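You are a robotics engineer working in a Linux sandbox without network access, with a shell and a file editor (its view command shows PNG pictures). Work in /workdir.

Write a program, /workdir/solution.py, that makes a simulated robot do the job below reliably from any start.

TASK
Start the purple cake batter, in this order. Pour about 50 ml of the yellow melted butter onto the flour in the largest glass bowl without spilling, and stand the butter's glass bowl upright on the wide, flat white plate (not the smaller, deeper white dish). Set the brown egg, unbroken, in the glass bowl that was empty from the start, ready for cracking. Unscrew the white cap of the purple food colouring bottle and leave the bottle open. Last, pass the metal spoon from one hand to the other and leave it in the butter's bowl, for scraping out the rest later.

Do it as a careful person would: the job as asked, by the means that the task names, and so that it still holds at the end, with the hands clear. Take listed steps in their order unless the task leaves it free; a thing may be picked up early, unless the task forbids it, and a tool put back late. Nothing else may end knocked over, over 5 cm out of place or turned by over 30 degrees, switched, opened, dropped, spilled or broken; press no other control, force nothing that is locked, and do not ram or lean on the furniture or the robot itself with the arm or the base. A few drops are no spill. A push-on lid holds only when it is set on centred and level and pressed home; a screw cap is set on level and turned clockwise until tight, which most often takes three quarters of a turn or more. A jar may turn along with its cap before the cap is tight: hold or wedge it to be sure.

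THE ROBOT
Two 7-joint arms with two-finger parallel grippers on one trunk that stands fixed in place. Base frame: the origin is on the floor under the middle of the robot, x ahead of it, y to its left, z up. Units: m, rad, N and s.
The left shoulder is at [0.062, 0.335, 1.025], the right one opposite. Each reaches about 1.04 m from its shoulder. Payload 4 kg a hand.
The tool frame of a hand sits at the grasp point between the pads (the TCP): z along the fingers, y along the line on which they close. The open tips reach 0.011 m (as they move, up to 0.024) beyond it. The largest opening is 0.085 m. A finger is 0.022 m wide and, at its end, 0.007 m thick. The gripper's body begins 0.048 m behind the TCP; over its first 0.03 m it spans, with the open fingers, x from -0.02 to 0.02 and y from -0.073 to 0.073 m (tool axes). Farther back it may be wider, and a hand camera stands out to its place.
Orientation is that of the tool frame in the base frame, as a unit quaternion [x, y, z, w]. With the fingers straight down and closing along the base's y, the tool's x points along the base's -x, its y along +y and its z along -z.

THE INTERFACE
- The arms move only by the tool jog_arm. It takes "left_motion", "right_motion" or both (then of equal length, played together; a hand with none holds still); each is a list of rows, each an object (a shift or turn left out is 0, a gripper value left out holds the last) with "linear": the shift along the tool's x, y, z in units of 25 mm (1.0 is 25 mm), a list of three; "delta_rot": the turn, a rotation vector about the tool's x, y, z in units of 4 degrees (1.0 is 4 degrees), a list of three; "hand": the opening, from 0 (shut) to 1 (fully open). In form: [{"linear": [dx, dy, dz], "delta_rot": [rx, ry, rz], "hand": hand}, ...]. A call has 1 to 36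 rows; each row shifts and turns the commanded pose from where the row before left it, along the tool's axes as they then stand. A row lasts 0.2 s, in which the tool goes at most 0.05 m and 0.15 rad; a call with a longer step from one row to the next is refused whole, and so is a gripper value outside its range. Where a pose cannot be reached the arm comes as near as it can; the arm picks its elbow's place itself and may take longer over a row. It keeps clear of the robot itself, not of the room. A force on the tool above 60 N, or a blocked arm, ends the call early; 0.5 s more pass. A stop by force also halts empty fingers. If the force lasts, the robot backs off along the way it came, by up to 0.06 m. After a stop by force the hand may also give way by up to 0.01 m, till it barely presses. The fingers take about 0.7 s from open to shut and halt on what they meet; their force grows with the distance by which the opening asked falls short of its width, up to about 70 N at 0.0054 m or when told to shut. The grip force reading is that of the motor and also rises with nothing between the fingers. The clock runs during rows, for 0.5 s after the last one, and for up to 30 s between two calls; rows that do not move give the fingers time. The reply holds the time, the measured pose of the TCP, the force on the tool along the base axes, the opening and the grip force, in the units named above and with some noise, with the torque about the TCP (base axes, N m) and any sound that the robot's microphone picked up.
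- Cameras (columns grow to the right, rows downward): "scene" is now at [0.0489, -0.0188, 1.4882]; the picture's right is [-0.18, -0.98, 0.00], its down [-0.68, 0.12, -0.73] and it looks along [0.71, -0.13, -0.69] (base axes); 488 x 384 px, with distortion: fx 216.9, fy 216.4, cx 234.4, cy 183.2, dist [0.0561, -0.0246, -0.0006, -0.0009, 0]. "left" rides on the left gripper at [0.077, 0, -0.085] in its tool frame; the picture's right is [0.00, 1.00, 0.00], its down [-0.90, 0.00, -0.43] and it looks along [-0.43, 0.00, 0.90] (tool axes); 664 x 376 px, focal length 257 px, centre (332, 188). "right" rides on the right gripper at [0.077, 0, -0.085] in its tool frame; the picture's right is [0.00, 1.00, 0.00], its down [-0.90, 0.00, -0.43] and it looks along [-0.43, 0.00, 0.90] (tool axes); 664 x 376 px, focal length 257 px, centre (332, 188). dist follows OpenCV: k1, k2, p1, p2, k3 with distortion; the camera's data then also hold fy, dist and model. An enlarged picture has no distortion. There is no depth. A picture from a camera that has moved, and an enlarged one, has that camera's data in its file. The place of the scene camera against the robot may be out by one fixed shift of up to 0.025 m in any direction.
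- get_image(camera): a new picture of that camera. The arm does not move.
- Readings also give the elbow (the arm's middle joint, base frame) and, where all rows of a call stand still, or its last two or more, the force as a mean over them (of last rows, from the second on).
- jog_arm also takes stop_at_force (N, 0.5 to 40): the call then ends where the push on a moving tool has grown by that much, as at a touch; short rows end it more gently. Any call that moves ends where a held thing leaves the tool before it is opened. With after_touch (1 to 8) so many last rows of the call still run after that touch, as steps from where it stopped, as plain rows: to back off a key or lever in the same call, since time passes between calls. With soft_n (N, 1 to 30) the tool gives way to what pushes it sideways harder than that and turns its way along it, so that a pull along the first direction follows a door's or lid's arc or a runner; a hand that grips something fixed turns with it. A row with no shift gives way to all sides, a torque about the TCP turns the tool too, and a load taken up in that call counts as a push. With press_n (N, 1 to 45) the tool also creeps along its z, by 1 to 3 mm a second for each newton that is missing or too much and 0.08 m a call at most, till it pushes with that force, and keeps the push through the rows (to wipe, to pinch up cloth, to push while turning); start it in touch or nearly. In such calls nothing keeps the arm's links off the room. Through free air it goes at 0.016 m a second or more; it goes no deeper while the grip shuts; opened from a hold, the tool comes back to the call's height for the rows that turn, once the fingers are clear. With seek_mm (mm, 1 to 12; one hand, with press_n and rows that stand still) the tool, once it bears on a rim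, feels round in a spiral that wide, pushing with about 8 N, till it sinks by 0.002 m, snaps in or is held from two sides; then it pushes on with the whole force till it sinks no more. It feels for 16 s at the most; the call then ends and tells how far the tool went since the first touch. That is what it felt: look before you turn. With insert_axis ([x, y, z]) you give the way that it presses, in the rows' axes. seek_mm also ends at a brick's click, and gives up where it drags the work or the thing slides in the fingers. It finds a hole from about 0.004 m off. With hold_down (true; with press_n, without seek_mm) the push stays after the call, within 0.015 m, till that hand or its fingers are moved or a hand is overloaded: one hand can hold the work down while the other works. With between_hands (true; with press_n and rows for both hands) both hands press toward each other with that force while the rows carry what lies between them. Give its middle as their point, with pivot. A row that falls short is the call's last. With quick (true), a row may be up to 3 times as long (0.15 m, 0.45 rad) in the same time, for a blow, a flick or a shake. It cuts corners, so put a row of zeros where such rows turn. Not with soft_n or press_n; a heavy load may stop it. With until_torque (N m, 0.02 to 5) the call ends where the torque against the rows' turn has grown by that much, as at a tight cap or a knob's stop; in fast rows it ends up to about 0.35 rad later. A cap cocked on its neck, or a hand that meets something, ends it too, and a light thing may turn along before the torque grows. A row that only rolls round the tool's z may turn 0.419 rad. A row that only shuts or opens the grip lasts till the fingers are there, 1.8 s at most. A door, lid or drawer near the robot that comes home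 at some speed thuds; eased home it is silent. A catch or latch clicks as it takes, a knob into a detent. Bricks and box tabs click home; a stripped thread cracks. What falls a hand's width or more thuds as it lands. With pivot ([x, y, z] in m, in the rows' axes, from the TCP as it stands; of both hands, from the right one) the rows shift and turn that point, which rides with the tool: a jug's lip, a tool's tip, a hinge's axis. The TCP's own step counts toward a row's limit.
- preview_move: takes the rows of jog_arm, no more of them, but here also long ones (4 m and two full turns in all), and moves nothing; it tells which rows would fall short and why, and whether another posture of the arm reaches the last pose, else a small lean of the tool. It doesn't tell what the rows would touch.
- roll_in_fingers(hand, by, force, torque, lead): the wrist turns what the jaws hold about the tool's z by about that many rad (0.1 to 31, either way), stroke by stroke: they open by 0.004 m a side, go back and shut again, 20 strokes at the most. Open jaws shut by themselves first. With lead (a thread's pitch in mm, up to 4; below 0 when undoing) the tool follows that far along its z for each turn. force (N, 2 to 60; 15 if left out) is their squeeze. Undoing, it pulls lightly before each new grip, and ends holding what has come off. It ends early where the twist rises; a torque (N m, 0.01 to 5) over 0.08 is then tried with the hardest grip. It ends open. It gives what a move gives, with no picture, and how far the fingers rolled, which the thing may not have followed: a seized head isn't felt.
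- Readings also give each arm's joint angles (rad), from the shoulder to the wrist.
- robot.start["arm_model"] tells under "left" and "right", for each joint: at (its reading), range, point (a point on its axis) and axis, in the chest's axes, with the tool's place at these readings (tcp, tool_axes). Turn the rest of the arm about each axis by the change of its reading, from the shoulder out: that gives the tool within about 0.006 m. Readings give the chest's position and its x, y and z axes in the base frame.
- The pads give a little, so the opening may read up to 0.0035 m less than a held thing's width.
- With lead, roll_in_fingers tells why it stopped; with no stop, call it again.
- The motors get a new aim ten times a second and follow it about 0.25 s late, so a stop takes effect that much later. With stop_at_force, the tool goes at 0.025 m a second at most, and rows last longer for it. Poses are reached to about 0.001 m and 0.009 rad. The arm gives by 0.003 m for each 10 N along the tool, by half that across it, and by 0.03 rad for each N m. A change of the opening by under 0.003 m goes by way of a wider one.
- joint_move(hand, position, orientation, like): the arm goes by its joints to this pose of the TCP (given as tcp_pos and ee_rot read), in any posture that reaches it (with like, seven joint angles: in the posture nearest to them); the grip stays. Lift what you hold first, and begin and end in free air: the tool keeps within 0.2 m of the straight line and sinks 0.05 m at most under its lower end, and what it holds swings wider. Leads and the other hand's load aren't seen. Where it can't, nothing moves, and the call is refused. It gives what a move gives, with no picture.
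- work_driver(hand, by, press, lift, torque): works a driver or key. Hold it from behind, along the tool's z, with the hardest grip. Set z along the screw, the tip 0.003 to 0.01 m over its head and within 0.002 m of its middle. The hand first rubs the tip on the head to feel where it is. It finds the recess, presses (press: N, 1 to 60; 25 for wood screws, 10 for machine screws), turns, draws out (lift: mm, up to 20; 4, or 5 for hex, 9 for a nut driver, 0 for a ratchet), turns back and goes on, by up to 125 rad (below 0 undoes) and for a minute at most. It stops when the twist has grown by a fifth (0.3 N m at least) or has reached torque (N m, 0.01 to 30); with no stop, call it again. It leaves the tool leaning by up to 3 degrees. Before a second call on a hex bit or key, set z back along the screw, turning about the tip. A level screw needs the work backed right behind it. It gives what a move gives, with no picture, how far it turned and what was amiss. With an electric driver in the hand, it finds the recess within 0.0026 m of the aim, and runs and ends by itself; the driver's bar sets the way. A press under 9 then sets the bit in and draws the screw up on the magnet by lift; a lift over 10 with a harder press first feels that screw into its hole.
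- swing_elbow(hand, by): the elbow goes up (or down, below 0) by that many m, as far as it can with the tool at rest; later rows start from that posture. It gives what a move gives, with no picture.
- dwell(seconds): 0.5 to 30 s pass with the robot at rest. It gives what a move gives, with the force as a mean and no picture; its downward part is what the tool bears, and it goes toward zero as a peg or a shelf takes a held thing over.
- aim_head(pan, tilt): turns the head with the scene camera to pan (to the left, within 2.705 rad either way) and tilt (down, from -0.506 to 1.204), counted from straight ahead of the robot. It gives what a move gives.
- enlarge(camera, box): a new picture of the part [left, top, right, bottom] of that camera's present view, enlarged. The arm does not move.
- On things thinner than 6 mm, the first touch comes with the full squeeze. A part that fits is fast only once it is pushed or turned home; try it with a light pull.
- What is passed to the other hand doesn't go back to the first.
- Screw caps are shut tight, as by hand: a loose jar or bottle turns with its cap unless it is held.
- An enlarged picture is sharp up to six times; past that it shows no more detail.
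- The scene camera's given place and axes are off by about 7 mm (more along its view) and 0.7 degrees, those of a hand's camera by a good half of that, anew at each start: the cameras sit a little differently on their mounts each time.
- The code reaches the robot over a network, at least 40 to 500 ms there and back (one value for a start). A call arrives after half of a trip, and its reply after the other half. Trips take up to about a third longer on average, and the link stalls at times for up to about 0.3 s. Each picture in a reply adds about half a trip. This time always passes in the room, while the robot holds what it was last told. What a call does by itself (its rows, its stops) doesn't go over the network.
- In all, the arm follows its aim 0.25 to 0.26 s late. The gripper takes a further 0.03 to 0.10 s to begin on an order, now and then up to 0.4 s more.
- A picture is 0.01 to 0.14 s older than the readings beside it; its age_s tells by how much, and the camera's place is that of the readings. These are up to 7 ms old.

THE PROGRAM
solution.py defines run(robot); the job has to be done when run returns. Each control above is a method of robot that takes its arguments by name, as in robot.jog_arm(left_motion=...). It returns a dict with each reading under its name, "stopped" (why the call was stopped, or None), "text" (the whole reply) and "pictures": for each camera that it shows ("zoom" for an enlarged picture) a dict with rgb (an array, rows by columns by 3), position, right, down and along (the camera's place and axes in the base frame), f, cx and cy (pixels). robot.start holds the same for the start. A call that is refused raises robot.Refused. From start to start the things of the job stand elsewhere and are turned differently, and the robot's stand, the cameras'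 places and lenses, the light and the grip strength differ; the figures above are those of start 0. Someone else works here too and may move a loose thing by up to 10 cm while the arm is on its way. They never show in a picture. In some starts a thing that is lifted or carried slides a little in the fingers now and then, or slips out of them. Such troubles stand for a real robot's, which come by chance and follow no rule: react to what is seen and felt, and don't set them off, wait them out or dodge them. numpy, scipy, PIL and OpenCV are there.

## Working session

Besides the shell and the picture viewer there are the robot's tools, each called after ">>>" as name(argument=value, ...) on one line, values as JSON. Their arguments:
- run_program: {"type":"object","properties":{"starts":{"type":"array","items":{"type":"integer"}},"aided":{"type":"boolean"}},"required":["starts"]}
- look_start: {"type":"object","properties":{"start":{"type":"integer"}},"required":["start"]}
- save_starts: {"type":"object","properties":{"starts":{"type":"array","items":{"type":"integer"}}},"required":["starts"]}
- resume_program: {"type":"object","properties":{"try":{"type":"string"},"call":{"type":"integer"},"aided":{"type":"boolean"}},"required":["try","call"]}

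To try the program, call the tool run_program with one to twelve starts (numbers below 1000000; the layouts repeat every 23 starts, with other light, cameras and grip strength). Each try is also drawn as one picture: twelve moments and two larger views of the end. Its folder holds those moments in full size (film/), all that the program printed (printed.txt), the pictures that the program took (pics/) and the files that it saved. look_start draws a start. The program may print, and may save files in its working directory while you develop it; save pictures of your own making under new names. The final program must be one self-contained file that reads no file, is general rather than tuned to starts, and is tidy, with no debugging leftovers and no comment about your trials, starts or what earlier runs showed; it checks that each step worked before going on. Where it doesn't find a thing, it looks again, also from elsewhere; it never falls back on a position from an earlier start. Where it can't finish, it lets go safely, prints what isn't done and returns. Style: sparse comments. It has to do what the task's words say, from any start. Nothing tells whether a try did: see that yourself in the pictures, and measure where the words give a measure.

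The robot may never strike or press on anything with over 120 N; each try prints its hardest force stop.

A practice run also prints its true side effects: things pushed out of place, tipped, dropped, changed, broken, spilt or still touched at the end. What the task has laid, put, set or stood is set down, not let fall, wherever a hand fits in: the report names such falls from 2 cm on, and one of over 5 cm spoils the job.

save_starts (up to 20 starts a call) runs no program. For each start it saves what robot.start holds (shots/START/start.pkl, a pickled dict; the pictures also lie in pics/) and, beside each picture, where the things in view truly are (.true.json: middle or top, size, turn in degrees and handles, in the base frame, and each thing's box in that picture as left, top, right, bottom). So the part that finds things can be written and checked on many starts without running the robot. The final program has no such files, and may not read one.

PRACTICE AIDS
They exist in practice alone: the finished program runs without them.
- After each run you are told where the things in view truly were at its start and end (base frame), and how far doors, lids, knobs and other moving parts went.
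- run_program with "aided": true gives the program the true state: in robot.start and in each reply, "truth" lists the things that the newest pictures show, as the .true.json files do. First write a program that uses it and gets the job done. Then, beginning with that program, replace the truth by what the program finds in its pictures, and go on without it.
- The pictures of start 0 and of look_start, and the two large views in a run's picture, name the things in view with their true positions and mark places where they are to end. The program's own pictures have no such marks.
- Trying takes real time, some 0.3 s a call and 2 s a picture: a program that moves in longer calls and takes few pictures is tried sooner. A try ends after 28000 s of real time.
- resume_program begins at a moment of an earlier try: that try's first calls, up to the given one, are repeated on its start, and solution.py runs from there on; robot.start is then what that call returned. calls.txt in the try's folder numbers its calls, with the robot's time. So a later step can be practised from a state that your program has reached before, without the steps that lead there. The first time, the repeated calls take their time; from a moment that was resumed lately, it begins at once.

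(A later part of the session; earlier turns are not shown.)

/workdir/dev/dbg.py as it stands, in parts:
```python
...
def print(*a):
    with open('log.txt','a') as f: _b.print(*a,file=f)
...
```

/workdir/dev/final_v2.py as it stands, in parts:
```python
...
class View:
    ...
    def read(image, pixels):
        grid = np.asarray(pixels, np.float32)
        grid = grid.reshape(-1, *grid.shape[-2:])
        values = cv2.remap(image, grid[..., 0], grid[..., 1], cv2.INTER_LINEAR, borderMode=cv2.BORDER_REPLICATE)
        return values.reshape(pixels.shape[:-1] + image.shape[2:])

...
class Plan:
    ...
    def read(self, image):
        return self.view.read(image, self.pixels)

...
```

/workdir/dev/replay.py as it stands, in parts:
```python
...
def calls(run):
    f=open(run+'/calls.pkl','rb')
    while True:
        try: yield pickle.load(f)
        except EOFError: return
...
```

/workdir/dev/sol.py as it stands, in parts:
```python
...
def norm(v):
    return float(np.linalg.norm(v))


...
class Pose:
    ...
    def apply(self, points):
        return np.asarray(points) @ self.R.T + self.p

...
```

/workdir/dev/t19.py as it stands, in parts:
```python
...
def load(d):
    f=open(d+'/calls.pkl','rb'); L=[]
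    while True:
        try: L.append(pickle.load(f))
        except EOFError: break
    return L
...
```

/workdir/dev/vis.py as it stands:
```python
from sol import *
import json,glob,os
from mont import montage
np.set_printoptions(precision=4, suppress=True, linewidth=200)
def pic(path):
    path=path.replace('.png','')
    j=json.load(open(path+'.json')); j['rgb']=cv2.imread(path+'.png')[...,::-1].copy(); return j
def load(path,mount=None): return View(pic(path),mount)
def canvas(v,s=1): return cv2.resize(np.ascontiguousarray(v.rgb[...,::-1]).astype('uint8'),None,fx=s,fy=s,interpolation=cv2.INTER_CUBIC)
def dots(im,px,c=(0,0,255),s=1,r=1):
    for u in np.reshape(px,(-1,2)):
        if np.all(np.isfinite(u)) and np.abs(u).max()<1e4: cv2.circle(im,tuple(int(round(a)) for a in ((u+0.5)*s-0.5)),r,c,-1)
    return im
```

```bash
cd /workdir/dev; cat replay.py; cat t19.py; cat sol.py; head -c 1500 mock.py; ls -d ../runs/*/ | sed 's/.*runs.//; s/_.*//' | uniq -c | tr '\n' ' '; ls ../runs/*/calls.pkl | sed 's/.*runs.//; s/_.*//' | uniq -c | tr '\n' ' '; nproc
```

```text
# recorded runs: pictures with the robot's state at that moment
from vis import *
import pickle
class Dummy:
    class Refused(Exception): pass
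    def __init__(self,start): self.start=start
START=pickle.load(open('/workdir/shots/0/start.pkl','rb'))
def calls(run):
    f=open(run+'/calls.pkl','rb')
    while True:
        try: yield pickle.load(f)
        except EOFError: return
def shots(run):
    """(file, camera, rig, truth so far) for each picture taken"""
    rig=Rig(Dummy(START)); T={}
    files=[f for f in sorted(glob.glob(run+'/pics/*.png')) if not os.path.basename(f).startswith('000_')]
    k=0
    for n,a,r in calls(run):
        rig.state.update(r)
        for t in r.get('truth',[]): T[t['name']]=t
        if n in('get_image','enlarge'):
            if k<len(files): yield files[k],a['camera'],rig,dict(T)
            k+=1
def masked(f,cam,rig,mount=None,extra=()):
    b=Bench(rig)
    return View(pic(f),mount,cam,np.vstack([b.arm(h) for h in HANDS]+list(extra)))
def tint(v,s=1):
    im=canvas(v,s); m=cv2.resize(v.unhidden,None,fx=s,fy=s)<0.5
    cs,_=cv2.findContours(m.astype('uint8'),cv2.RETR_LIST,cv2.CHAIN_APPROX_NONE); cv2.drawContours(im,cs,-1,(0,0,255),1); return im
N={'butter':'glass butter bowl','empty':'spare glass bowl','mixing':'large glass mixing bowl','plate':'side plate','egg':'egg','bottle':'food colouring bottle','spoon':'spoon','cap':'bottle cap'}
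if __name__=='__main__':
    ims=[tint(masked(f,cam,rig)) for f,cam,rig,T in shots('../runs/008_start3')]
    ims.append(next(tint(masked(f,cam,rig)) for f,cam,rig,T in shots('../runs/008_start1')))
    montage(ims[:12],'m.png',3,600)
import pickle,sys,numpy as np
def load(d):
    f=open(d+'/calls.pkl','rb'); L=[]
    while True:
        try: L.append(pickle.load(f))
        except EOFError: break
    return L
if __name__=='__main__':
    L=load(sys.argv[1])
    for i in range(int(sys.argv[2])-1,min(int(sys.argv[3]),len(L))):
        n,a,s=L[i]
        if n not in('jog_arm','joint_move'): continue
        h=a.get('hand') or ('left' if 'left_motion' in a else 'right')
        odd=[l for l in s['text'].split('\n') if l and not l.startswith(('left joints','right joints','left_','right_','time_s','chest','head pan'))]
        print(i+1,n[:5],h[0],len(a.get(h+'_motion',[])),s[h+'_tcp_pos'],s[h+'_joint angles'],'el',s[h+'_elbow'],odd or '')
"""Start the cake batter: pour the butter, place the egg, open the colouring, hand over the spoon."""
import itertools
from dataclasses import dataclass
from functools import cached_property

import cv2
import numpy as np
from scipy import ndimage
from scipy.optimize import least_squares
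from scipy.spatial.distance import cdist
from scipy.spatial.transform import Rotation

X, Y, Z = np.eye(3)
HANDS = ("left", "right")
SIDE = {"left": 1, "right": -1}
OTHER = {"left": "right", "right": "left"}
deg = np.radians


class Trouble(Exception):
    """A step that could not be done."""


# ---------------------------------------------------------------- geometry

def unit(v):
    v = np.asarray(v, float)
    return v / np.linalg.norm(v)


def norm(v):
    return float(np.linalg.norm(v))


def heading(angle):
    return np.array([np.cos(angle), np.sin(angle), 0.0])


def bearing(v):
    return float(np.arctan2(v[1], v[0]))


def at_height(p, z):
    return np.array([p[0], p[1], z])


def turn(vector):
    return cv2.Rodrigues(np.asarray(vector, float))[0]


def turn_of(matrix):
    return Rotation.from_matrix(matrix).as_rotvec()


def angle_between(a, b):
    return float(np.arccos(np.clip(unit(a) @ unit(b), -1, 1)))


def axes(z, x):
    """Rotation with this z axis and its x axis as near to x as can be."""
    z = unit(z)
    x = unit(x - (x @ z) * z)
    return np.column_stack([x, np.cross(z, x), z])


def downward(yaw, lean=0.0):
    """Fingers down, camera side toward yaw; lean swings the fingertips toward the camera side."""
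    return axes(-Z * np.cos(lean) + heading(yaw) * np.sin(lean), heading(yaw) * np.cos(lean) + Z * np.sin(lean))


@dataclass
class Pose:
    p: np.ndarray
    R: np.ndarray

    def __matmul__(self, other):
        return Pose(self.p + self.R @ other.p, self.R @ other.R)

    def inverse(self):
        return Pose(-self.R.T @ self.p, self.R.T)

    def apply(self, points):
        return np.asarray(points) @ self.R.T + self.p

    def place(self, spheres):
        return np.column_stack([self.apply(spheres[:, :3]), spheres[:, 3]])

    def shifted(self, by):
        return Pose(self.p + by, self.R)

    def backed(self, distance):
        return self.shifted(-distance * self.R[:, 2])

    def raised_to(self, z):
        return Pose(at_height(self.p, z), self.R)

    def turned(self, vector, about=None):
        about = self.p if about is None else about
        R = turn(vector)
        return Pose(about + R @ (self.p - about), R @ self.R)

    def toward(self, other, share):
        return Pose(self.p + share * (other.p - self.p), self.R @ turn(share * turn_of(self.R.T @ other.R)))

    def gap(self, other):
        return norm(other.p - self.p), norm(turn_of(self.R.T @ other.R))


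def upright(point, z, yaw=0.0):
    return Pose(at_height(point, z), turn(yaw * Z))


def clearance(spheres, others):
    """The least room between two sets of spheres, each given as rows of x, y, z and radius."""
    return float((cdist(spheres[:, :3], others[:, :3]) - spheres[:, 3:] - others[:, 3]).min(initial=1.0))


def beads(start, end, radius, count):
    return np.column_stack([np.linspace(start, end, count), np.full(count, radius)])


def sample_path(poses, step, step_angle, ease=0):
    """Poses along a polyline, at most one step apart, gathering and losing speed over `ease` rows."""
    lengths = [max(d / step, a / step_angle, 1e-6) for d, a in (u.gap(v) for u, v in zip(poses, poses[1:]))]
    marks = np.concatenate([[0], np.cumsum(lengths)])
    for count in itertools.count(max(1, int(np.ceil(marks[-1] - 1e-3)))):
        rows = np.arange(1, count + 1)
        speeds = np.minimum(1, np.minimum(rows, rows[::-1]) / (ease + 1))
        if speeds.sum() >= marks[-1] - 1e-3:
            break
    path = []
    for s in np.cumsum(speeds) / speeds.sum() * marks[-1]:
        k = min(np.searchsorted(marks, s, side="right") - 1, len(lengths) - 1)
        path.append(poses[k].toward(poses[k + 1], (s - marks[k]) / lengths[k]))
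    return path


class Chain:
    """Kinematics of one arm."""

    def __init__(self, model, chest):
        self.q0 = np.array(model["at"])
        self.low, self.high = np.array(model["range"]).T
        self.points = chest.apply(model["point"])
        self.axes = np.array(model["axis"]) @ chest.R.T
        self.axes /= np.linalg.norm(self.axes, axis=1, keepdims=True)
        tool = np.array(model["tool_axes"])
        self.tool = chest @ Pose(np.array(model["tcp"]), axes(tool[2], tool[0]))
        self.shoulder = self.points[1]
        self.sense = np.sign(self.axes[0, 2])

    def forward(self, q):
        R, t = np.eye(3), np.zeros(3)
        points, directions = np.empty((7, 3)), np.empty((7, 3))
        for i in range(7):
            points[i], directions[i] = R @ self.points[i] + t, R @ self.axes[i]
            step = turn(directions[i] * (q[i] - self.q0[i]))
            R, t = step @ R, step @ (t - points[i]) + points[i]
        return Pose(t, R) @ self.tool, points, directions

    def solve(self, goal, q):
        """Joint angles near q that reach the goal, or None."""
        q = np.array(q, float)
        for _ in range(15):
            pose, points, directions = self.forward(q)
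            error = np.concatenate([goal.p - pose.p, 0.3 * turn_of(goal.R @ pose.R.T)])
            if norm(error) < 0.0015:
                return q
            J = np.vstack([np.cross(directions, pose.p - points).T, 0.3 * directions.T])
            dq = J.T @ np.linalg.solve(J @ J.T + 4e-4 * np.eye(6), error)
            q = np.clip(q + dq * min(1, 0.5 / (np.abs(dq).max() + 1e-9)), self.low, self.high)
        return None

    def links(self, q):
        """Spheres along the upper arm and the forearm."""
        points = self.forward(q)[1]
        return np.vstack([beads(points[1], points[3], 0.055, 9)[2:], beads(points[3], points[5], 0.052, 8)])

    def margin(self, q):
        """Room left to the joints' limits and to a stretched elbow, in rad."""
        return float(min((q - self.low).min(), (self.high - q).min(), q[3] - 0.15))

    def span(self, pose):
        """From the shoulder to the wrist."""
        return pose.backed(norm(self.tool.p - self.points[5])).p - self.shoulder

    def postures(self, goal):
        """Elbow-up postures that reach the goal, one for each way of the wrist."""
        upper, lower = norm(self.points[3] - self.points[1]), norm(self.points[5] - self.points[3])
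        span = self.span(goal)
        reach = norm(span)
        if not abs(upper - lower) + 0.05 < reach < upper + lower:
            return []
        bend = np.arccos((reach ** 2 - upper ** 2 - lower ** 2) / (2 * upper * lower))
        slope = np.arccos(span[2] / reach) - np.arcsin(lower * np.sin(bend) / reach)
        q = np.array([self.sense * bearing(span), slope, 0, bend, 0, 0, 0])
        straight, _, directions = self.forward(q)
        forearm = straight.R[:, 2]
        found = []
        for sign in (1, -1):
            pivot = sign * np.cross(forearm, goal.R[:, 2]) + 1e-6 * directions[5]
            q[4] = np.arctan2(np.cross(directions[5], pivot) @ directions[4], directions[5] @ pivot)
            q[5], q[6] = sign * angle_between(forearm, goal.R[:, 2]), 0
            bent, _, bent_directions = self.forward(q)
            q[6] = turn_of(goal.R @ bent.R.T) @ bent_directions[6]
            solved = self.solve(goal, np.clip(q, self.low, self.high))
            if solved is not None:
                found.append(solved)
        return found

    def track(self, q, poses):
        """Joint angles along a path of poses, or None where it leaves the arm's reach."""
        track = []
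        for pose in poses:
            following = self.solve(pose, q)
            if following is None or np.abs(following - q).max() > 1.0:
                return None
            q = following
            track.append(q)
        return track


# ---------------------------------------------------------------- the robot

FULL_OPENING = 0.085
ROW_SHIFT, ROW_TURN = 0.025, deg(4)
TRUNK = np.vstack([beads([0.02, -0.3, 0.93], [0.02, 0.3, 0.93], 0.11, 9),
                   beads([-0.04, 0, 1.1], [-0.04, 0, 1.5], 0.13, 5)])


def hand_spheres(width):
    """The hand at this opening, with its camera and wrist, in the tool frame."""
    half, tip = width / 2, np.interp(width, [0, 0.042, 0.065, 0.085], [0.024, 0.022, 0.0175, 0.011])
    side = np.array([[x, half + 0.005, tip - z, 0.0075] for x in (-0.005, 0.005) for z in (0.007, 0.016, 0.025, 0.034)]
                    + [[0, half + 0.013, tip - 0.046, 0.016], [0, half + 0.027, tip - 0.051, 0.017],
                       [0, 0.6 * half + 0.039, -0.048, 0.018], [0, 0.25 * half + 0.049, -0.068, 0.018],
                       [0, 0.55 * half + 0.013, -0.05, 0.019], [0, 0.03, -0.08, 0.025], [0.058, 0.025, -0.151, 0.028]])
    middle = [[0, 0, -0.075, 0.03], [-0.04, 0, -0.1, 0.026], [0.082, 0, -0.097, 0.021], [0.055, 0, -0.11, 0.018]]
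    wrist = np.vstack([beads(-0.115 * Z, -0.155 * Z, 0.042, 3), beads(-0.19 * Z, -0.31 * Z, 0.047, 5)])
    return np.vstack([side, side * [1, -1, 1, 1], middle, wrist])


class Rig:
    """The robot's controls in terms of poses."""

    def __init__(self, robot):
        self.robot = robot
        self.state = dict(robot.start)
        chest = Pose(np.array(self.state["chest position"]), np.array(self.state["chest axes"]).T)
        self.chain = {hand: Chain(self.state["arm_model"][hand], chest) for hand in HANDS}

    def call(self, name, **arguments):
        try:
            reply = getattr(self.robot, name)(**arguments)
        except self.robot.Refused as refusal:
            raise Trouble(f"{name} was refused: {refusal}") from refusal
        self.state.update(reply)
        return reply

    def pose(self, hand):
        rotation = Rotation.from_quat(self.state[hand + "_ee_rot"])
        return Pose(np.array(self.state[hand + "_tcp_pos"]), rotation.as_matrix())

    def yaw(self, hand):
        """The heading of the hand's camera side."""
        return bearing(self.pose(hand).R[:, 0])

    def joints(self, hand):
        return np.array(self.state[hand + "_joint angles"])

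    def opening(self, hand):
        return self.state[hand + "_opening"]

    def squeeze(self, hand):
        return self.state[hand + "_grip_force"]

    def gripping(self, hand):
        """Whether the fingers hold something; their force lapses for a moment where it slides."""
        for _ in range(2):
            if self.squeeze(hand) <= 3:
                self.wait(0.8)
        return self.opening(hand) > 0.001 and self.squeeze(hand) > 3

    def away(self, hand, point):
        """The heading from the hand's shoulder to a point."""
        return bearing(point - self.chain[hand].shoulder)

    def jog(self, hand, rows, **options):
        return self.call("jog_arm", **{hand + "_motion": rows}, **options)["stopped"]

    def glide(self, hand, *goals, speed=0.2, spin=0.65, ease=1, **options):
        """Goes through the poses on straight lines; returns why the robot stopped early, if it did."""
        path = [self.pose(hand)]
        path += sample_path([*path, *goals], 0.2 * speed, 0.2 * spin, ease)
        steps = [a.inverse() @ b for a, b in zip(path, path[1:])]
        rows = [{"linear": (s.p / ROW_SHIFT).tolist(), "delta_rot": (turn_of(s.R) / ROW_TURN).tolist()} for s in steps]
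        for first in range(0, len(rows), 36):
            stopped = self.jog(hand, rows[first:first + 36], **options)
            if stopped:
                return stopped
        return None

    def move(self, hand, *goals, **options):
        """A glide that has to arrive."""
        for _ in range(2):
            stopped = self.glide(hand, *goals, **options)
            shift, twist = self.pose(hand).gap(goals[-1])
            if stopped or shift > 0.03 or twist > 0.2:
                break
            if shift < 0.0035 and twist < 0.03:
                return
            goals = goals[-1:]
        raise Trouble(f"the {hand} hand did not arrive: {stopped or 'it fell short'}")

    def feel(self, hand, goal, force, speed=0.01):
        """Creeps toward the goal; tells whether the hand met something."""
        return bool(self.glide(hand, goal, speed=speed, ease=0, stop_at_force=force))

    def grip(self, hand, width):
        self.jog(hand, [{"hand": float(np.clip(width / FULL_OPENING, 0, 1))}])

    def pinch(self, hand, width):
        """Closes to this width, and on in small steps till the fingers hold lightly."""
        for _ in range(10):
            self.grip(hand, width)
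            if self.squeeze(hand) > 8 or width <= 0:
                return
            width -= 0.0031 if self.squeeze(hand) < 1.5 else 0.0013
< truncated lines 378-1630 >
...     R = turn(-lean * heading(rig.away(hand, bowl) + np.pi / 2)) @ turn(swing * Z) @ bench.pose("egg").R
                rise = EGG_WIDTH / 2 + abs(R[2, 2]) * (EGG_LENGTH - EGG_WIDTH - 0.004) / 2
                yield 0.3 * abs(swing) + 8 * lean, Pose(bowl + (BOWL_FLOOR + rise) * Z, R)

        if "egg" not in bench.held:
            if self.retries and self.egg_in_bowl("scene", hand):
                return
            self.reach_for(hand, "egg", grasps, 0.075)
            # An egg on its end topples at a touch from one side, so both fingers meet it in one move.
            stands = bench.pose("egg").R[2, 2] > 0.5
            self.close_on(hand, "egg", EGG_WIDTH - 0.004 if stands else EGG_LENGTH - 0.002)
            self.lift(hand, "egg", 0.04)
        self.set_down(hand, "empty", places, RIMS["empty"][1] + 0.022, rig.opening(hand) + 0.013)
        rig.grip(hand, FULL_OPENING)
        if not self.egg_in_bowl(hand, "scene"):
            raise Trouble("the egg is not in its bowl")
        self.planner.park(hand)

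    # The bottle

    def hold_bottle(self, hand):
        """Grips the standing bottle from the hand's own side."""
        rig, bench = self.rig, self.bench

        def grasps(bottle):
            for swing in deg(np.arange(10, 121, 10)):
                for cost, lean, height in ((0, 78, 0.051), (0.6, 74, 0.047)):
                    R = downward(-SIDE[hand] * swing, deg(lean))
                    yield cost + 0.8 * abs(swing - deg(60)), Pose(bottle.p + height * Z, R).backed(0.01)

        self.reach_for(hand, "bottle", grasps, 0.07, hover=0.1)
        self.close_on(hand, "bottle")
        tool = rig.pose(hand)
        bench.at["bottle"] = bench.at["bottle"].shifted(-(tool.inverse() @ bench.at["bottle"]).p[1] * tool.R[:, 1])

    def shift_bottle(self, hand, shifts):
        """Stands the gripped bottle elsewhere, by the best of these (preference, shift)."""
        rig, bench = self.rig, self.bench
        tool, foot = rig.pose(hand), bench.pose("bottle").p
        places = [(cost + 2 * abs(swing), tool.turned(swing * Z, foot).shifted(shift))
                  for cost, shift in shifts for swing in (0, -0.25, 0.25)]
        try:
            self.lift(hand, "bottle", 0.005)
            self.planner.go(hand, [(cost, [place.shifted(0.005 * Z), place]) for cost, place in places])
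            self.check_grip(hand)
        finally:
            rig.feel(hand, rig.pose(hand).raised_to(tool.p[2] - 0.006), 3, speed=0.009)
            bench.put_on_table("bottle")

    def unscrew(self, hand):
        """Turns the cap stroke by stroke till a light pull takes it off."""
        rig, bench = self.rig, self.bench
        cap = bench.pose("bottle").p + CAP_FOOT * Z
        along = bearing(rig.pose(OTHER[hand]).R[:, 2])
        options = []
        for flip, swing, stroke in itertools.product((0, np.pi), (0, -0.2, 0.2), deg([100, 70])):
            yaws = along + flip + swing + np.linspace(-stroke / 2, stroke / 2, 5)
            arc = [Pose(cap + 0.0245 * Z, downward(yaw)) for yaw in yaws]
            options.append((2 * abs(swing) - 2 * stroke, [arc[0].shifted(0.032 * Z), *arc, arc[-1].shifted(0.032 * Z)]))
        rig.grip(hand, 0.044)
        arc = self.planner.go(hand, options, ["bottle"])[1:-1]
        stroke = arc[0].gap(arc[-1])[1]
        if rig.feel(hand, arc[0], 4, speed=0.025):
            raise Trouble("the fingers met the cap")
        for count in range(10):
            turns = (count + np.linspace(0, 1, len(arc))) * stroke / (2 * np.pi)
            path = [pose.shifted(min(t, 1) * THREAD_PITCH * Z) for pose, t in zip(arc, turns)]
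            if count:
                rig.move(hand, *[pose.raised_to(path[0].p[2]) for pose in arc[::-1]])
            self.close_on(hand, "cap")
            if rig.glide(hand, *path[1:], spin=0.55):
                raise Trouble("the cap's turn was stopped")
            if turns[-1] > 0.5 and not rig.feel(hand, rig.pose(hand).shifted(0.012 * Z), 5):
                bench.capped = False
                bench.held["cap"] = (hand, arc[-1].inverse() @ upright(cap, cap[2]))
                rig.move(hand, arc[-1].shifted(0.032 * Z), speed=0.06)
                return
            rig.grip(hand, 0.044)
        raise Trouble("the cap does not come off")

    def lay_cap(self, hand):
        cap, home = self.bench.pose("cap"), self.bottle_home
        places = [(cost + 0.3 * abs(swing), Pose(spot, turn(swing * Z) @ cap.R))
                  for cost, spot in self.free_spots("cap", home, 0.045) if norm(spot - home) > 0.06
                  for swing in (0, -0.9, 0.9, -1.7)]
        self.set_down(hand, None, lambda: places, 0.04, 0.045)
        self.planner.park(hand)

    def bottle_is_open(self):
        bench = self.bench
        self.find("bottle", "scene")
        neck = bench.pose("bottle").p + CAP_FOOT * Z
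        bench.capped = not whiteness(bench.view("scene", point=neck, half=0.08), neck) < 0.4
        return not bench.capped

    def take_cap_off(self):
        """One hand holds the bottle, within the other's reach from straight above."""
        rig, bench = self.rig, self.bench
        self.find("bottle", "scene")
        self.turner = self.nearer("bottle")
        self.hold_bottle(OTHER[self.turner])
        bottle = bench.pose("bottle").p
        self.bottle_home = bottle if self.bottle_home is None else self.bottle_home
        beyond = norm((bottle - rig.chain[self.turner].shoulder)[:2]) - UPRIGHT_REACH
        if beyond > 0:
            away = rig.away(self.turner, bottle)
            self.shift_bottle(OTHER[self.turner], [(abs(a), -(beyond + 0.015) / np.cos(a) * heading(away + a))
                                                   for a in (0, -0.4, 0.4, -0.8, 0.8)])
        self.unscrew(self.turner)

    def open_bottle(self):
        rig, bench = self.rig, self.bench
        for hand in HANDS:
            if not bench.load(hand):
                self.planner.park(hand)
        if "cap" not in bench.held and (self.bottle_home is None or not self.bottle_is_open()):
            self.take_cap_off()
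        if "cap" in bench.held:
            self.lay_cap(self.turner)
        holder = OTHER[self.turner]
        if 0.025 < norm(self.bottle_home - bench.pose("bottle").p) < 0.2 and self.retries < TRIES - 1:
            if not rig.gripping(holder):
                self.hold_bottle(holder)
            self.shift_bottle(holder, [(0, self.bottle_home - bench.pose("bottle").p)])
        if rig.gripping(holder):
            self.let_go(holder, 0.07)
            self.planner.park(holder)
        if not self.bottle_is_open():
            raise Trouble("the cap is still on the bottle")

    # The spoon

    def hold_spoon(self, hand, along):
        """Takes the lying spoon by its handle at one of these points along it, the first if it can."""
        def grasps(spoon):
            for (x, _, height), flip, lean in itertools.product(spoon_edge(along), (0, np.pi), (0, -0.25, 0.25)):
                tool = Pose(spoon.apply([x, 0, height]), downward(bearing(spoon.R[:, 0]) + flip, lean))
                cost = 60 * abs(x - along[0]) + 0.2 * flip + 4 * abs(lean)
                yield cost, tool.backed(0.027 + 0.011 * abs(lean) - height)

        self.reach_for(hand, "spoon", grasps, 0.035)
        self.close_on(hand, "spoon")
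        self.lift(hand, "spoon", 0.04)

    @staticmethod
    def end_grasps(spoon):
        """From behind the handle's end, with the pads on its flat faces."""
        return [(0, spoon @ Pose(np.array([-0.075, 0, 0.0035]), axes(X + 0.11 * Z, side * Y))) for side in (1, -1)]

    def present_spoon(self, giver):
        """Holds the spoon out with its handle's end toward the other hand."""
        bench, taker = self.bench, OTHER[giver]
        self.rig.grip(taker, 0.045)
        self.check_grip(giver)
        options = []
        for x, y, rise, yaw in itertools.product((0.44, 0.52), (0.0, 0.1), (0.08, 0.13, 0.18), deg([90, 65])):
            R = turn(SIDE[giver] * yaw * Z) @ turn(deg(25) * Y)
            spoon = Pose(np.array([x, SIDE[giver] * y, bench.table + rise]), R)
            reach = min(self.planner.own_cost(taker, [grasp.backed(0.1), grasp], ["spoon", giver])[0]
                        for _, grasp in self.end_grasps(spoon))
            options.append((reach + 8 * rise + 2 * y + 0.5 * (np.pi / 2 - yaw), [bench.tool_for("spoon", spoon)]))
        self.planner.go(giver, options)
        self.check_grip(giver)

    def pass_spoon(self):
        bench = self.bench
        taker = self.taker or self.nearer("butter")
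        giver = OTHER[taker]
        if not self.taker:
            if "spoon" not in bench.held:
                self.hold_spoon(giver, (0.01, -0.017))
            self.present_spoon(giver)
            self.reach_for(taker, "spoon", self.end_grasps, 0.045, camera="scene", hover=0.1)
            self.close_on(taker, "spoon")
            bench.pick_up(taker, "spoon")
            self.taker = taker
            self.let_go(giver, 0.035, back=0.06)
        self.planner.park(giver)

    def leave_spoon(self):
        bench, hand = self.bench, self.taker

        def places():
            bowl = bench.pose("butter").p
            for yaw in -SIDE[hand] * deg(np.arange(-60, 121, 15)):
                R = turn(yaw * Z) @ turn(SPOON_SLOPE * Y)
                tip = bowl + 0.016 * heading(yaw) + 0.005 * Z
                yield 0.5 * abs(yaw + SIDE[hand] * deg(65)), Pose(tip - R @ [0.08, 0, 0.001], R)

        if "spoon" not in bench.held:
            self.hold_spoon(hand, (-0.05, -0.025))
        self.check_load(hand)
        self.set_down(hand, "butter", places, RIMS["butter"][1] + 0.02, 0.045)
        self.planner.park(hand)
        bowl, spoon = bench.pose("butter").p, bench.pose("spoon")
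        view = bench.view("scene", point=spoon.p, half=0.14)
        frame = Pose(bowl, axes(spoon.R[:, 0], spoon.R[:, 1]))
        rests = [spoon.turned(-a * spoon.R[:, 1], bowl) for a in (0, 0.06, 0.12)]
        if not any(match_spoon(view, rest, frame, (0.015, 0.021, 0.45)) for rest in rests):
            raise Trouble("the spoon is not in the butter's bowl")

    # The whole

    def recover(self):
        """Forgets what has slipped out, and draws empty hands back."""
        rig, bench = self.rig, self.bench
        for hand in HANDS:
            name = bench.load(hand)
            if name:
                try:
                    self.check_load(hand)
                    continue
                except Trouble:
                    bench.put_on_table(name)
            rig.grip(hand, min(rig.opening(hand) + 0.025, FULL_OPENING))
            if rig.pose(hand).p[2] < bench.table + 0.16:
                rig.glide(hand, rig.pose(hand).backed(0.07), speed=0.08)

    def put_aside(self, hand):
        bench, name = self.bench, self.bench.load(hand)
        pose = bench.pose(name)
        if name == "butter":
            pose = self.bowl_facing(pose.p, self.rig.yaw(hand))
        solid = pose.place(SOLIDS[name])
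        depth = pose.p[2] - np.min(solid[:, 2] - solid[:, 3])
        places = [(cost + abs(swing), Pose(spot + depth * Z, turn(swing * Z) @ pose.R))
                  for cost, spot in self.free_spots(name, pose.p, 0.07) for swing in (0, -0.7, 0.7)]
        self.set_down(hand, None, lambda: places, 0.06, self.rig.opening(hand) + 0.025)

    def give_up(self):
        """Sets down what the hands still hold and draws them clear."""
        for hand in HANDS:
            try:
                self.recover()
                if self.bench.load(hand):
                    self.put_aside(hand)
                self.planner.park(hand)
            except (Trouble, ValueError) as trouble:
                print(f"The {hand} hand could not be cleared: {trouble}")

    def attempt(self, title, step):
        """Tries a step a few times, each time with other choices; tells whether it worked."""
        for count in range(TRIES):
            self.retries, self.planner.scatter = count, 0.7 * count
            try:
                if count:
                    self.recover()
                step()
                return True
            except (Trouble, ValueError) as trouble:
                print(f"Trying to {title}: {trouble}")
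        return False

    def do(self):
        steps = [("find the things", self.survey),
                 ("pour the butter", self.pour_butter),
                 ("stand its bowl on the plate", self.stand_bowl),
                 ("set the egg in the empty bowl", self.set_egg),
                 ("open the bottle", self.open_bottle),
                 ("pass the spoon", self.pass_spoon),
                 ("leave the spoon in the butter's bowl", self.leave_spoon)]
        for done, (title, step) in enumerate(steps):
            if not self.attempt(title, step):
                self.give_up()
                print("Not done:", "; ".join(title for title, _ in steps[done:]))
                return
        print("All done.")


def run(robot):
    Job(robot).do()
# kinematic stand-in: checks the job's logic and the planner, with true poses instead of pictures
import os,sys,time,json,pickle,builtins
import sol
from sol import *
from replay import N
np.set_printoptions(precision=3,suppress=True,linewidth=200)
def layout(i):
    d={}
    for c in ['scene','left','right']:
        for t in json.load(open(f'/workdir/shots/{i}/pics/000_{c}.true.json'))['things']: d[t['name']]=t
    at={n:upright(d[N[n]]['centre'],0.85) for n in ('butter','empty','mixing','plate','bottle')}
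    at['egg']=egg_pose(d['egg']['centre'][:2],0.85); at['spoon']=upright(d['spoon']['centre'],0.85,deg(d['spoon']['yaw']))
    return at
class Robot:
    class Refused(Exception): pass
    def __init__(s,i):
        s.start=pickle.load(open(f'/workdir/shots/{i}/start.pkl','rb')); s.st={k:v for k,v in s.start.items() if k!='pictures'}
        r=Rig(s); s.chain=r.chain; s.q={h:r.joints(h) for h in HANDS}; s.P={h:r.pose(h) for h in HANDS}; s.t=0; s.near=(1,); s.swings=0; s.pics=0
    def reply(s,stopped=None):
        for h in HANDS:
            s.st[h+'_tcp_pos']=s.P[h].p; s.st[h+'_ee_rot']=Rotation.from_matrix(s.P[h].R).as_quat(); s.st[h+'_joint angles']=s.q[h]
        s.st['stopped']=stopped; s.st['time_s']=s.t; return dict(s.st)
    def jog_arm(s,stop_at_force=None,**m):
        (k,rows),=m.items(); h=k.split('_')[0]; assert 1<=len(rows)<=36
        s.t+=0.7
        for r in rows:
            s.t+=0.2
            if 'hand' in r:
                w=r['hand']*0.085; s.t+=0.      1 002       1 003       1 004       1 005       1 006       3 007       7 008       4 009      12 010       1 011      12 012       4 013       6 014       8 015      12 016      11 017       5 019       1 020       1 021       1 022      12 023      12 024      12 025       1 026       1 027       1 028       1 029      12 030       3 031       7 008       4 009      12 010       1 011      12 012       4 013       6 014       8 015      12 016       5 019      12 023      12 024       3 031 2
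```

```bash
cd /workdir/dev; cat build.py; cat dbg.py
```

```text
import sys,glob
parts=sorted(glob.glob('/workdir/dev/src/*.py'))
exp=sys.argv[1] if len(sys.argv)>1 else None
full=''.join(open(p).read() for p in parts)
open('/workdir/dev/sol.py','w').write(full)
if exp: s=full+'\n\n'+open('/workdir/dev/dbg.py').read()+'\n\n'+open(exp).read()
else: s=''.join(l for l in full.splitlines(True) if not l.rstrip().endswith('# DEBUG'))
open('/workdir/solution.py','w').write(s)
compile(s,'solution.py','exec')
print('built',len(s.splitlines()),'lines')
import builtins as _b, pickle as _pk, traceback as _tb
def print(*a):
    with open('log.txt','a') as f: _b.print(*a,file=f)
np.set_printoptions(precision=4, suppress=True, linewidth=200)
def truth(rig, name):
    for t in rig.state.get('truth', []):
        if t['name'] == name: return t
def show(rig, hand, tag=''):
    s=rig.state
    print(f"[{tag}] t={s['time_s']} {hand} p={s[hand+'_tcp_pos']} q={s[hand+'_joint angles']} F={s[hand+'_contact_force']} T={s[hand+'_torque']} open={s[hand+'_opening']} gf={s[hand+'_grip_force']} stop={s.get('stopped')}")
def extra(reply):
    return [l for l in reply['text'].split('\n') if not l.startswith(('left joints','right joints','left_','right_','time_s','chest','head pan'))]
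def hop(rig, hand, goal):
    qs=rig.chain[hand].postures(goal)
    q=max(qs,key=rig.chain[hand].margin)
    rig.swing(hand,goal,q)
    show(rig,hand,'hop')
def snap(rig,cam): return View(rig.call('get_image',camera=cam)['pictures'][cam],rig.mount[cam])
def zoom_at(rig,cam,view,p,half):
    u,v=view.project(np.array(p)); W,H=view.size; r=half/view.pixel_size(np.array(p))
    return View(rig.call('enlarge',camera=cam,box=[int(max(0,u-r*W/H)),int(max(0,v-r)),int(min(W,u+r*W/H)),int(min(H,v+r))])['pictures']['zoom'],rig.mount[cam])
def tr(rig,*names):
    for t in rig.state.get('truth',[]):
        if t['name'] in names: print('    truth',{k:v for k,v in t.items() if k!='size'})
import time as _time
_call=Rig.call
def _timed(self,name,**a):
    t=_time.time(); s=self.state['time_s']; r=_call(self,name,**a)
    with open('wall.txt','a') as f: f.write(f"{_time.strftime('%H:%M:%S')} {name} sim {self.state['time_s']-s:.1f} wall {_time.time()-t:.1f}\n")
    with open('calls.pkl','ab') as f: _pk.dump((name,a,{k:v for k,v in r.items() if k!='pictures'}),f)
    return r
Rig.call=_timed
_N={'butter':'glass butter bowl','empty':'spare glass bowl','mixing':'large glass mixing bowl','plate':'side plate','egg':'egg','bottle':'food colouring bottle','spoon':'spoon','cap':'bottle cap'}
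_MID={'butter':0.0285,'empty':0.03,'mixing':0.045,'plate':0.01,'egg':0.0015,'bottle':0.048,'spoon':0.009}
_note=Bench.note
def _noted(self,name,views,near=None):
    t=_time.time(); ok=_note(self,name,views,near); T=truth(self.rig,_N[name])
    s=f"  t={self.rig.state['time_s']} pic{_count[0]} note {name} {views[0].name} {ok}"
    if ok:
        P=self.pose(name); c=P.apply(_MID[name]*Z); s+=f" at {c} yaw {np.degrees(bearing(P.R[:,0])):.0f} tilt {np.degrees(angle_between(P.R[:,2],Z)):.1f}"
        if T: s+=f" ERR {np.round(1000*(c-T['centre']),1)}"
    if T: s+=f" true {T['centre']} yaw {T['yaw']} tilt {T['tilt']}"
    print(s); return ok
Bench.note=_noted
_count=[0]
_call2=Rig.call
def _logged(self,name,**a):
    r=_call2(self,name,**a); _count[0]+=1
    if name=='jog_arm':
        h='left' if 'left_motion' in a else 'right'; rows=a[h+'_motion']
        if 'hand' in rows[0] or r['stopped'] or 'stop_at_force' in a: show(self,h,f"{_count[0]} {'grip' if 'hand' in rows[0] else 'jog'}")
        odd=[l for l in extra(r) if l and not l.startswith('stopped in row')]
        if odd: print('   text',_count[0],odd)
    return r
Rig.call=_logged
for _n in ('survey','pour_butter','stand_bowl','set_egg','open_bottle','lay_cap','pass_spoon','leave_spoon','recover','give_up'):
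    def _wrap(f,n):
        def g(self,*a):
            print(f"=== {n} t={self.rig.state['time_s']} call {_count[0]} {_time.strftime('%H:%M:%S')}")
            with open(f'state_{n}.pkl','wb') as o: _pk.dump(_state(self),o)
            return f(self,*a)
        return g
    setattr(Job,_n,_wrap(getattr(Job,_n),_n))
_grip=Rig.grip
def _grip2(self,hand,width):
    self.__dict__.setdefault('asked',{})[hand]=width; _grip(self,hand,width)
Rig.grip=_grip2
def _state(job):
    b=job.bench; P=lambda p:(p.p.tolist(),p.R.tolist())
    return dict(call=_count[0],table=float(b.table),mounts={k:P(v) for k,v in b.mounts.items()},at={k:P(v) for k,v in b.at.items()},held={k:(v[0],P(v[1])) for k,v in b.held.items()},capped=b.capped,
        clutter=b.clutter.round(3).tolist(),edge=None if b.edge is None else b.edge.tolist(),
        job={k:(v.tolist() if isinstance(v,np.ndarray) else v) for k,v in job.__dict__.items() if k not in('rig','bench','planner')})
def run(robot):
    try: Job(robot).do()
    except Exception: print(_tb.format_exc()); raise
```

```bash
cd /workdir/dev; cat > t23.py <<'EOF'
# how far the bowl truly moves in the fingers while it is held
import glob,numpy as np
from t19 import load
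from scipy.spatial.transform import Rotation as R
out=[]
for d in sorted(glob.glob('../runs/0[1-3]*/calls.pkl')):
    L=load(d[:-10]); first=None; worst=0; seq=[]
    for i,(n,a,s) in enumerate(L):
        if n not in('get_image','enlarge') or 'truth' not in s: continue
        t=[t for t in s['truth'] if t['name']=='glass butter bowl']
        if not t: continue
        c=np.array(t[0]['centre']); p=np.array(s['right_tcp_pos'])
        if s['right_grip_force']>20 and s['right_opening']<0.012 and np.linalg.norm(c-p)<0.1 and s['time_s']<200:
            g=R.from_quat(s['right_ee_rot']).inv().apply(c-p)
            first=g if first is None else first
            seq.append((round(1000*np.linalg.norm(g-first)),round(1000*s['right_opening'],1),round(s['right_grip_force'])))
    if seq: out.append((max(x[0] for x in seq),d.split('/')[2],seq))
out.sort(key=lambda o:-o[0])
print(len(out),[o[0] for o in out])
for o in out[:6]: print(o[1],o[2])
print('opening',np.percentile([x[1] for o in out for x in o[2]],[0,1,50,99,100]),'force',np.percentile([x[2] for o in out for x in o[2]],[0,1,50,100]))
EOF
python3 t23.py
```

```text
Traceback (most recent call last):
  File "/workdir/dev/t23.py", line 12, in <module>
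    c=np.array(t[0]['centre']); p=np.array(s['right_tcp_pos'])
                                           ~^^^^^^^^^^^^^^^^^
KeyError: 'right_tcp_pos'
```

```bash
cd /workdir; cat > solution.py <<'EOF'
def run(robot):
    s = robot.start
    print({k: s[k] for k in ("time_s", "right_tcp_pos", "right_opening", "right_grip_force", "right_contact_force", "right_torque")})
    print([t for t in s.get("truth", []) if "butter" in t["name"]])
EOF
```

```text
(no output)
```

>>> resume_program(try="030_start34522", call=38, aided=true)

```text
start 34522: the program ran to its end; ended at 87 s after 0 calls; force stops 0; side effects: butter bowl is still touched; picture: runs/032_start34522/film.png
truly, at the start (base frame, m): glass butter bowl middle [0.742, -0.392, 0.878], turned 121.0 degrees; large glass mixing bowl middle [0.738, -0.071, 0.895], turned -6.0 degrees; side plate middle [0.48, -0.462, 0.86], turned 90.0 degrees; egg middle [0.384, 0.227, 0.878], turned -132.0 degrees; spare glass bowl middle [0.664, 0.179, 0.88], turned 76.0 degrees; food colouring bottle middle [0.433, -0.08, 0.898], turned -84.0 degrees; spoon middle [0.52, 0.069, 0.859], turned -100.0 degrees; bottle cap middle [0.433, -0.08, 0.941], turned -84.0 degrees
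truly, at the end (base frame, m): glass butter bowl middle [0.743, -0.403, 0.886], turned 122.0 degrees; large glass mixing bowl middle [0.738, -0.071, 0.895], turned -6.0 degrees; side plate middle [0.48, -0.462, 0.86], turned 90.0 degrees; egg middle [0.384, 0.227, 0.878], turned -132.0 degrees; spare glass bowl middle [0.664, 0.179, 0.88], turned 76.0 degrees; food colouring bottle middle [0.433, -0.08, 0.898], turned -84.0 degrees; spoon middle [0.52, 0.069, 0.859], turned -100.0 degrees; whisk middle [0.82, -0.537, 0.877], turned 1.0 degrees; glass yoghurt bowl middle [0.985, -0.41, 0.882], turned -55.0 degrees; hand blender middle [0.836, -0.745, 0.878], turned 2.0 degrees; hand blender cord middle [0.914, -0.723, 0.854]; glass berry bowl middle [1.035, -0.235, 0.872], turned -90.0 degrees; kitchen scale tare button middle [0.669, 0.555, 0.869], slid to -0.0 (shut 0.0, open 0.002); hand blender plug middle [1.142, -0.61, 0.92], turned -90.0 degrees; bottle cap middle [1.165, -0.351, 0.941], turned -89.0 degrees; food colouring bottle middle [1.165, -0.351, 0.898], turned -89.0 degrees
truly, parts that move: kitchen scale tare button slides from 0 (shut) to 2 (open) mm: -0 at the start, -0 to -0 on the way, -0 at the end; fast button slides from 0 (shut) to 3 (open) mm: -0 at the start, -0 to -0 on the way, -0 at the end; slow button slides from 0 (shut) to 3 (open) mm: -0 at the start, -0 to -0 on the way, -0 at the end
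{'time_s': 86.4, 'right_tcp_pos': [0.7367, -0.4508, 0.9586], 'right_opening': 0.0033, 'right_grip_force': 61.8, 'right_contact_force': [0.2, -0.9, -1.2], 'right_torque': [-0.03, -0.01, -0.04]}
[{'name': 'glass butter bowl', 'centre': [0.743, -0.403, 0.886], 'size': [0.122, 0.122, 0.057], 'yaw': 122.0, 'tilt': 24, 'foot_top_z': [0.826, 0.947]}]
```

```bash
cd /workdir/dev; cp final_v2.py ../solution.py; python3 - <<'EOF'
s=open('t23.py').read()
s=s.replace("worst=0; seq=[]","worst=0; seq=[]; S={}").replace("        if n not in(","        S.update(s)\n        if n not in(").replace("        c=np.array(t[0]","        s=S\n        c=np.array(t[0]")
open('t23.py','w').write(s)
EOF
python3 t23.py; grep -n "def lift" -B8 -A32 src/f_job.py | head -70; grep -n "def hold_bowl" -A42 src/f_job.py | tail -16; grep -n "def \(sight\|locate\|note\|has_moved\)\|Bench\.\|Job\." mock.py | cut -c1-200
```

```text
74 [22, 12, 10, 5, 5, 5, 5, 5, 4, 4, 4, 4, 4, 3, 3, 3, 2, 2, 2, 2, 2, 2, 2, 2, 2, 2, 2, 2, 2, 2, 2, 2, 2, 2, 2, 2, 2, 2, 2, 2, 1, 1, 1, 1, 1, 1, 1, 1, 1, 1, 1, 1, 1, 1, 1, 1, 1, 1, 1, 1, 1, 1, 1, 1, 1, 1, 1, 1, 1, 1, 1, 1, 1, 1]
016_start1782 [(0, 5.3, 60), (22, 3.2, 58), (21, 3.2, 58), (22, 3.2, 58), (22, 3.2, 58), (22, 3.2, 58), (22, 3.2, 58), (22, 3.2, 58), (20, 3.2, 58), (21, 3.2, 58), (21, 3.2, 58), (21, 3.2, 58), (21, 3.2, 58), (21, 3.2, 58), (20, 3.2, 58)]
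023_start2320 [(0, 5.3, 60), (1, 5.3, 60), (2, 5.3, 60), (2, 5.3, 60), (2, 5.3, 60), (4, 3.8, 59), (4, 3.8, 59), (4, 3.8, 59), (8, 3.6, 58), (9, 3.6, 58), (9, 3.6, 58), (9, 3.6, 58), (9, 3.6, 58), (12, 3.6, 57), (12, 3.6, 57), (11, 3.6, 58)]
024_start4610 [(0, 6.0, 59), (0, 6.0, 59), (1, 6.0, 59), (1, 6.0, 59), (1, 6.0, 59), (7, 5.1, 59), (7, 5.1, 59), (7, 5.1, 58), (6, 5.1, 58), (6, 5.1, 58), (6, 5.1, 58), (6, 5.1, 58), (9, 4.4, 58), (9, 4.4, 58), (10, 4.4, 58)]
014_start140 [(0, 5.7, 60), (1, 5.6, 59), (1, 5.6, 59), (1, 5.6, 59), (1, 5.6, 59), (1, 5.6, 59), (1, 5.6, 59), (4, 5.3, 59), (4, 5.3, 59), (4, 5.3, 59), (4, 5.3, 59), (4, 5.3, 59), (5, 5.3, 59), (5, 5.3, 59)]
014_start217 [(0, 5.6, 65), (1, 5.6, 65), (1, 5.6, 65), (1, 5.6, 65), (1, 5.6, 65), (1, 5.6, 65), (1, 5.6, 65), (2, 4.5, 64), (2, 4.5, 64), (2, 4.5, 64), (2, 4.5, 64), (5, 3.9, 64), (5, 3.9, 64)]
016_start1780 [(0, 5.7, 72), (3, 5.2, 72), (3, 5.2, 72), (3, 5.2, 72), (3, 5.2, 72), (5, 4.8, 71), (5, 4.8, 71), (5, 4.8, 71), (5, 4.8, 71), (5, 4.8, 71), (5, 4.8, 71), (4, 4.8, 71), (5, 4.8, 71), (4, 4.8, 71)]
opening [3.2 3.2 5.5 6.4 6.5] force [52. 52. 62. 75.]
130-            rig.move(hand, tool.backed(max(0, (tool.p - start.p) @ start.R[:, 2])), speed=0.1)
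131-        raise Trouble(f"the {name} could not be reached")
132-
133-    def close_on(self, hand, name, width=0.0):
134-        self.rig.pinch(hand, width)
135-        if not self.rig.gripping(hand):
136-            raise Trouble(f"the {hand} hand missed the {name}")
137-
138:    def lift(self, hand, name, height):
139-        self.bench.pick_up(hand, name)
140-        self.rig.move(hand, self.rig.pose(hand).shifted(height * Z), speed=0.08, ease=2)
141-        self.check_grip(hand)
142-
143-    def check_grip(self, hand):
144-        if not self.rig.gripping(hand):
145-            raise Trouble(f"the {self.bench.load(hand)} slipped out")
146-
147-    def check_load(self, hand):
148-        """Makes sure that the hand still holds its thing, and sees how, where that matters."""
149-        name = self.bench.load(hand)
150-        self.check_grip(hand)
151-        self.bench.locate(name, *{"butter": (hand, hand), "spoon": ("scene", hand)}.get(name, ()))
152-
153-    def bring_over(self, hand, target, options, cameras):
154-        """Carries the load to the best of options(), following the target when it is moved; returns that option."""
155-        bench = self.bench
156-        bench.locate(target, "scene")
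157-        for attempt in range(4):
158-            before = bench.pose(target)
159-            chosen = self.planner.go(hand, options(), [target, "plate"])
160-            self.check_load(hand)
161-            seen = bench.locate(target, *cameras)
162-            if (seen or attempt > 1) and before.gap(bench.pose(target))[0] < 0.025:
163-                return chosen
164-            if not seen:
165-                self.find(target)
166-        raise Trouble(f"the {target} does not stay in its place")
167-
168-    def set_down(self, hand, target, places, rise, width):
169-        """Lowers the held thing by touch and lets go; places() gives (preference, its pose) on or in the target."""
170-        rig, bench = self.rig, self.bench
270-        self.close_on(hand, "butter")
271-        standing = gauge_butter(bench.shown_by["butter"], bench.pose("butter"))
272-        self.butter_at_first = max(self.butter_at_first, standing or 0)
273-        print("FIRST", self.butter_at_first, np.degrees(angle_between(rig.pose(hand).R[:, 2], -Z)))  # DEBUG
274-        bench.locate("butter", hand)
275-        self.bowl_home = bench.pose("butter").p
276-        self.lift(hand, "butter", 0.05)
277-        return hand
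278-
279-    def bowl_facing(self, point, yaw, grip=None):
280-        """The level pose of the held bowl with its foot at this point and the hand's camera toward yaw."""
281-        grip = grip or self.bench.held["butter"][1]
282-        return upright(point, point[2], yaw - bearing(grip.R.T @ X))
283-
284-    def butter_left(self, hand):
285-        """Holds the bowl level near the place that it came from, and reads the ml in it."""
60:    def locate(name,*c):
```

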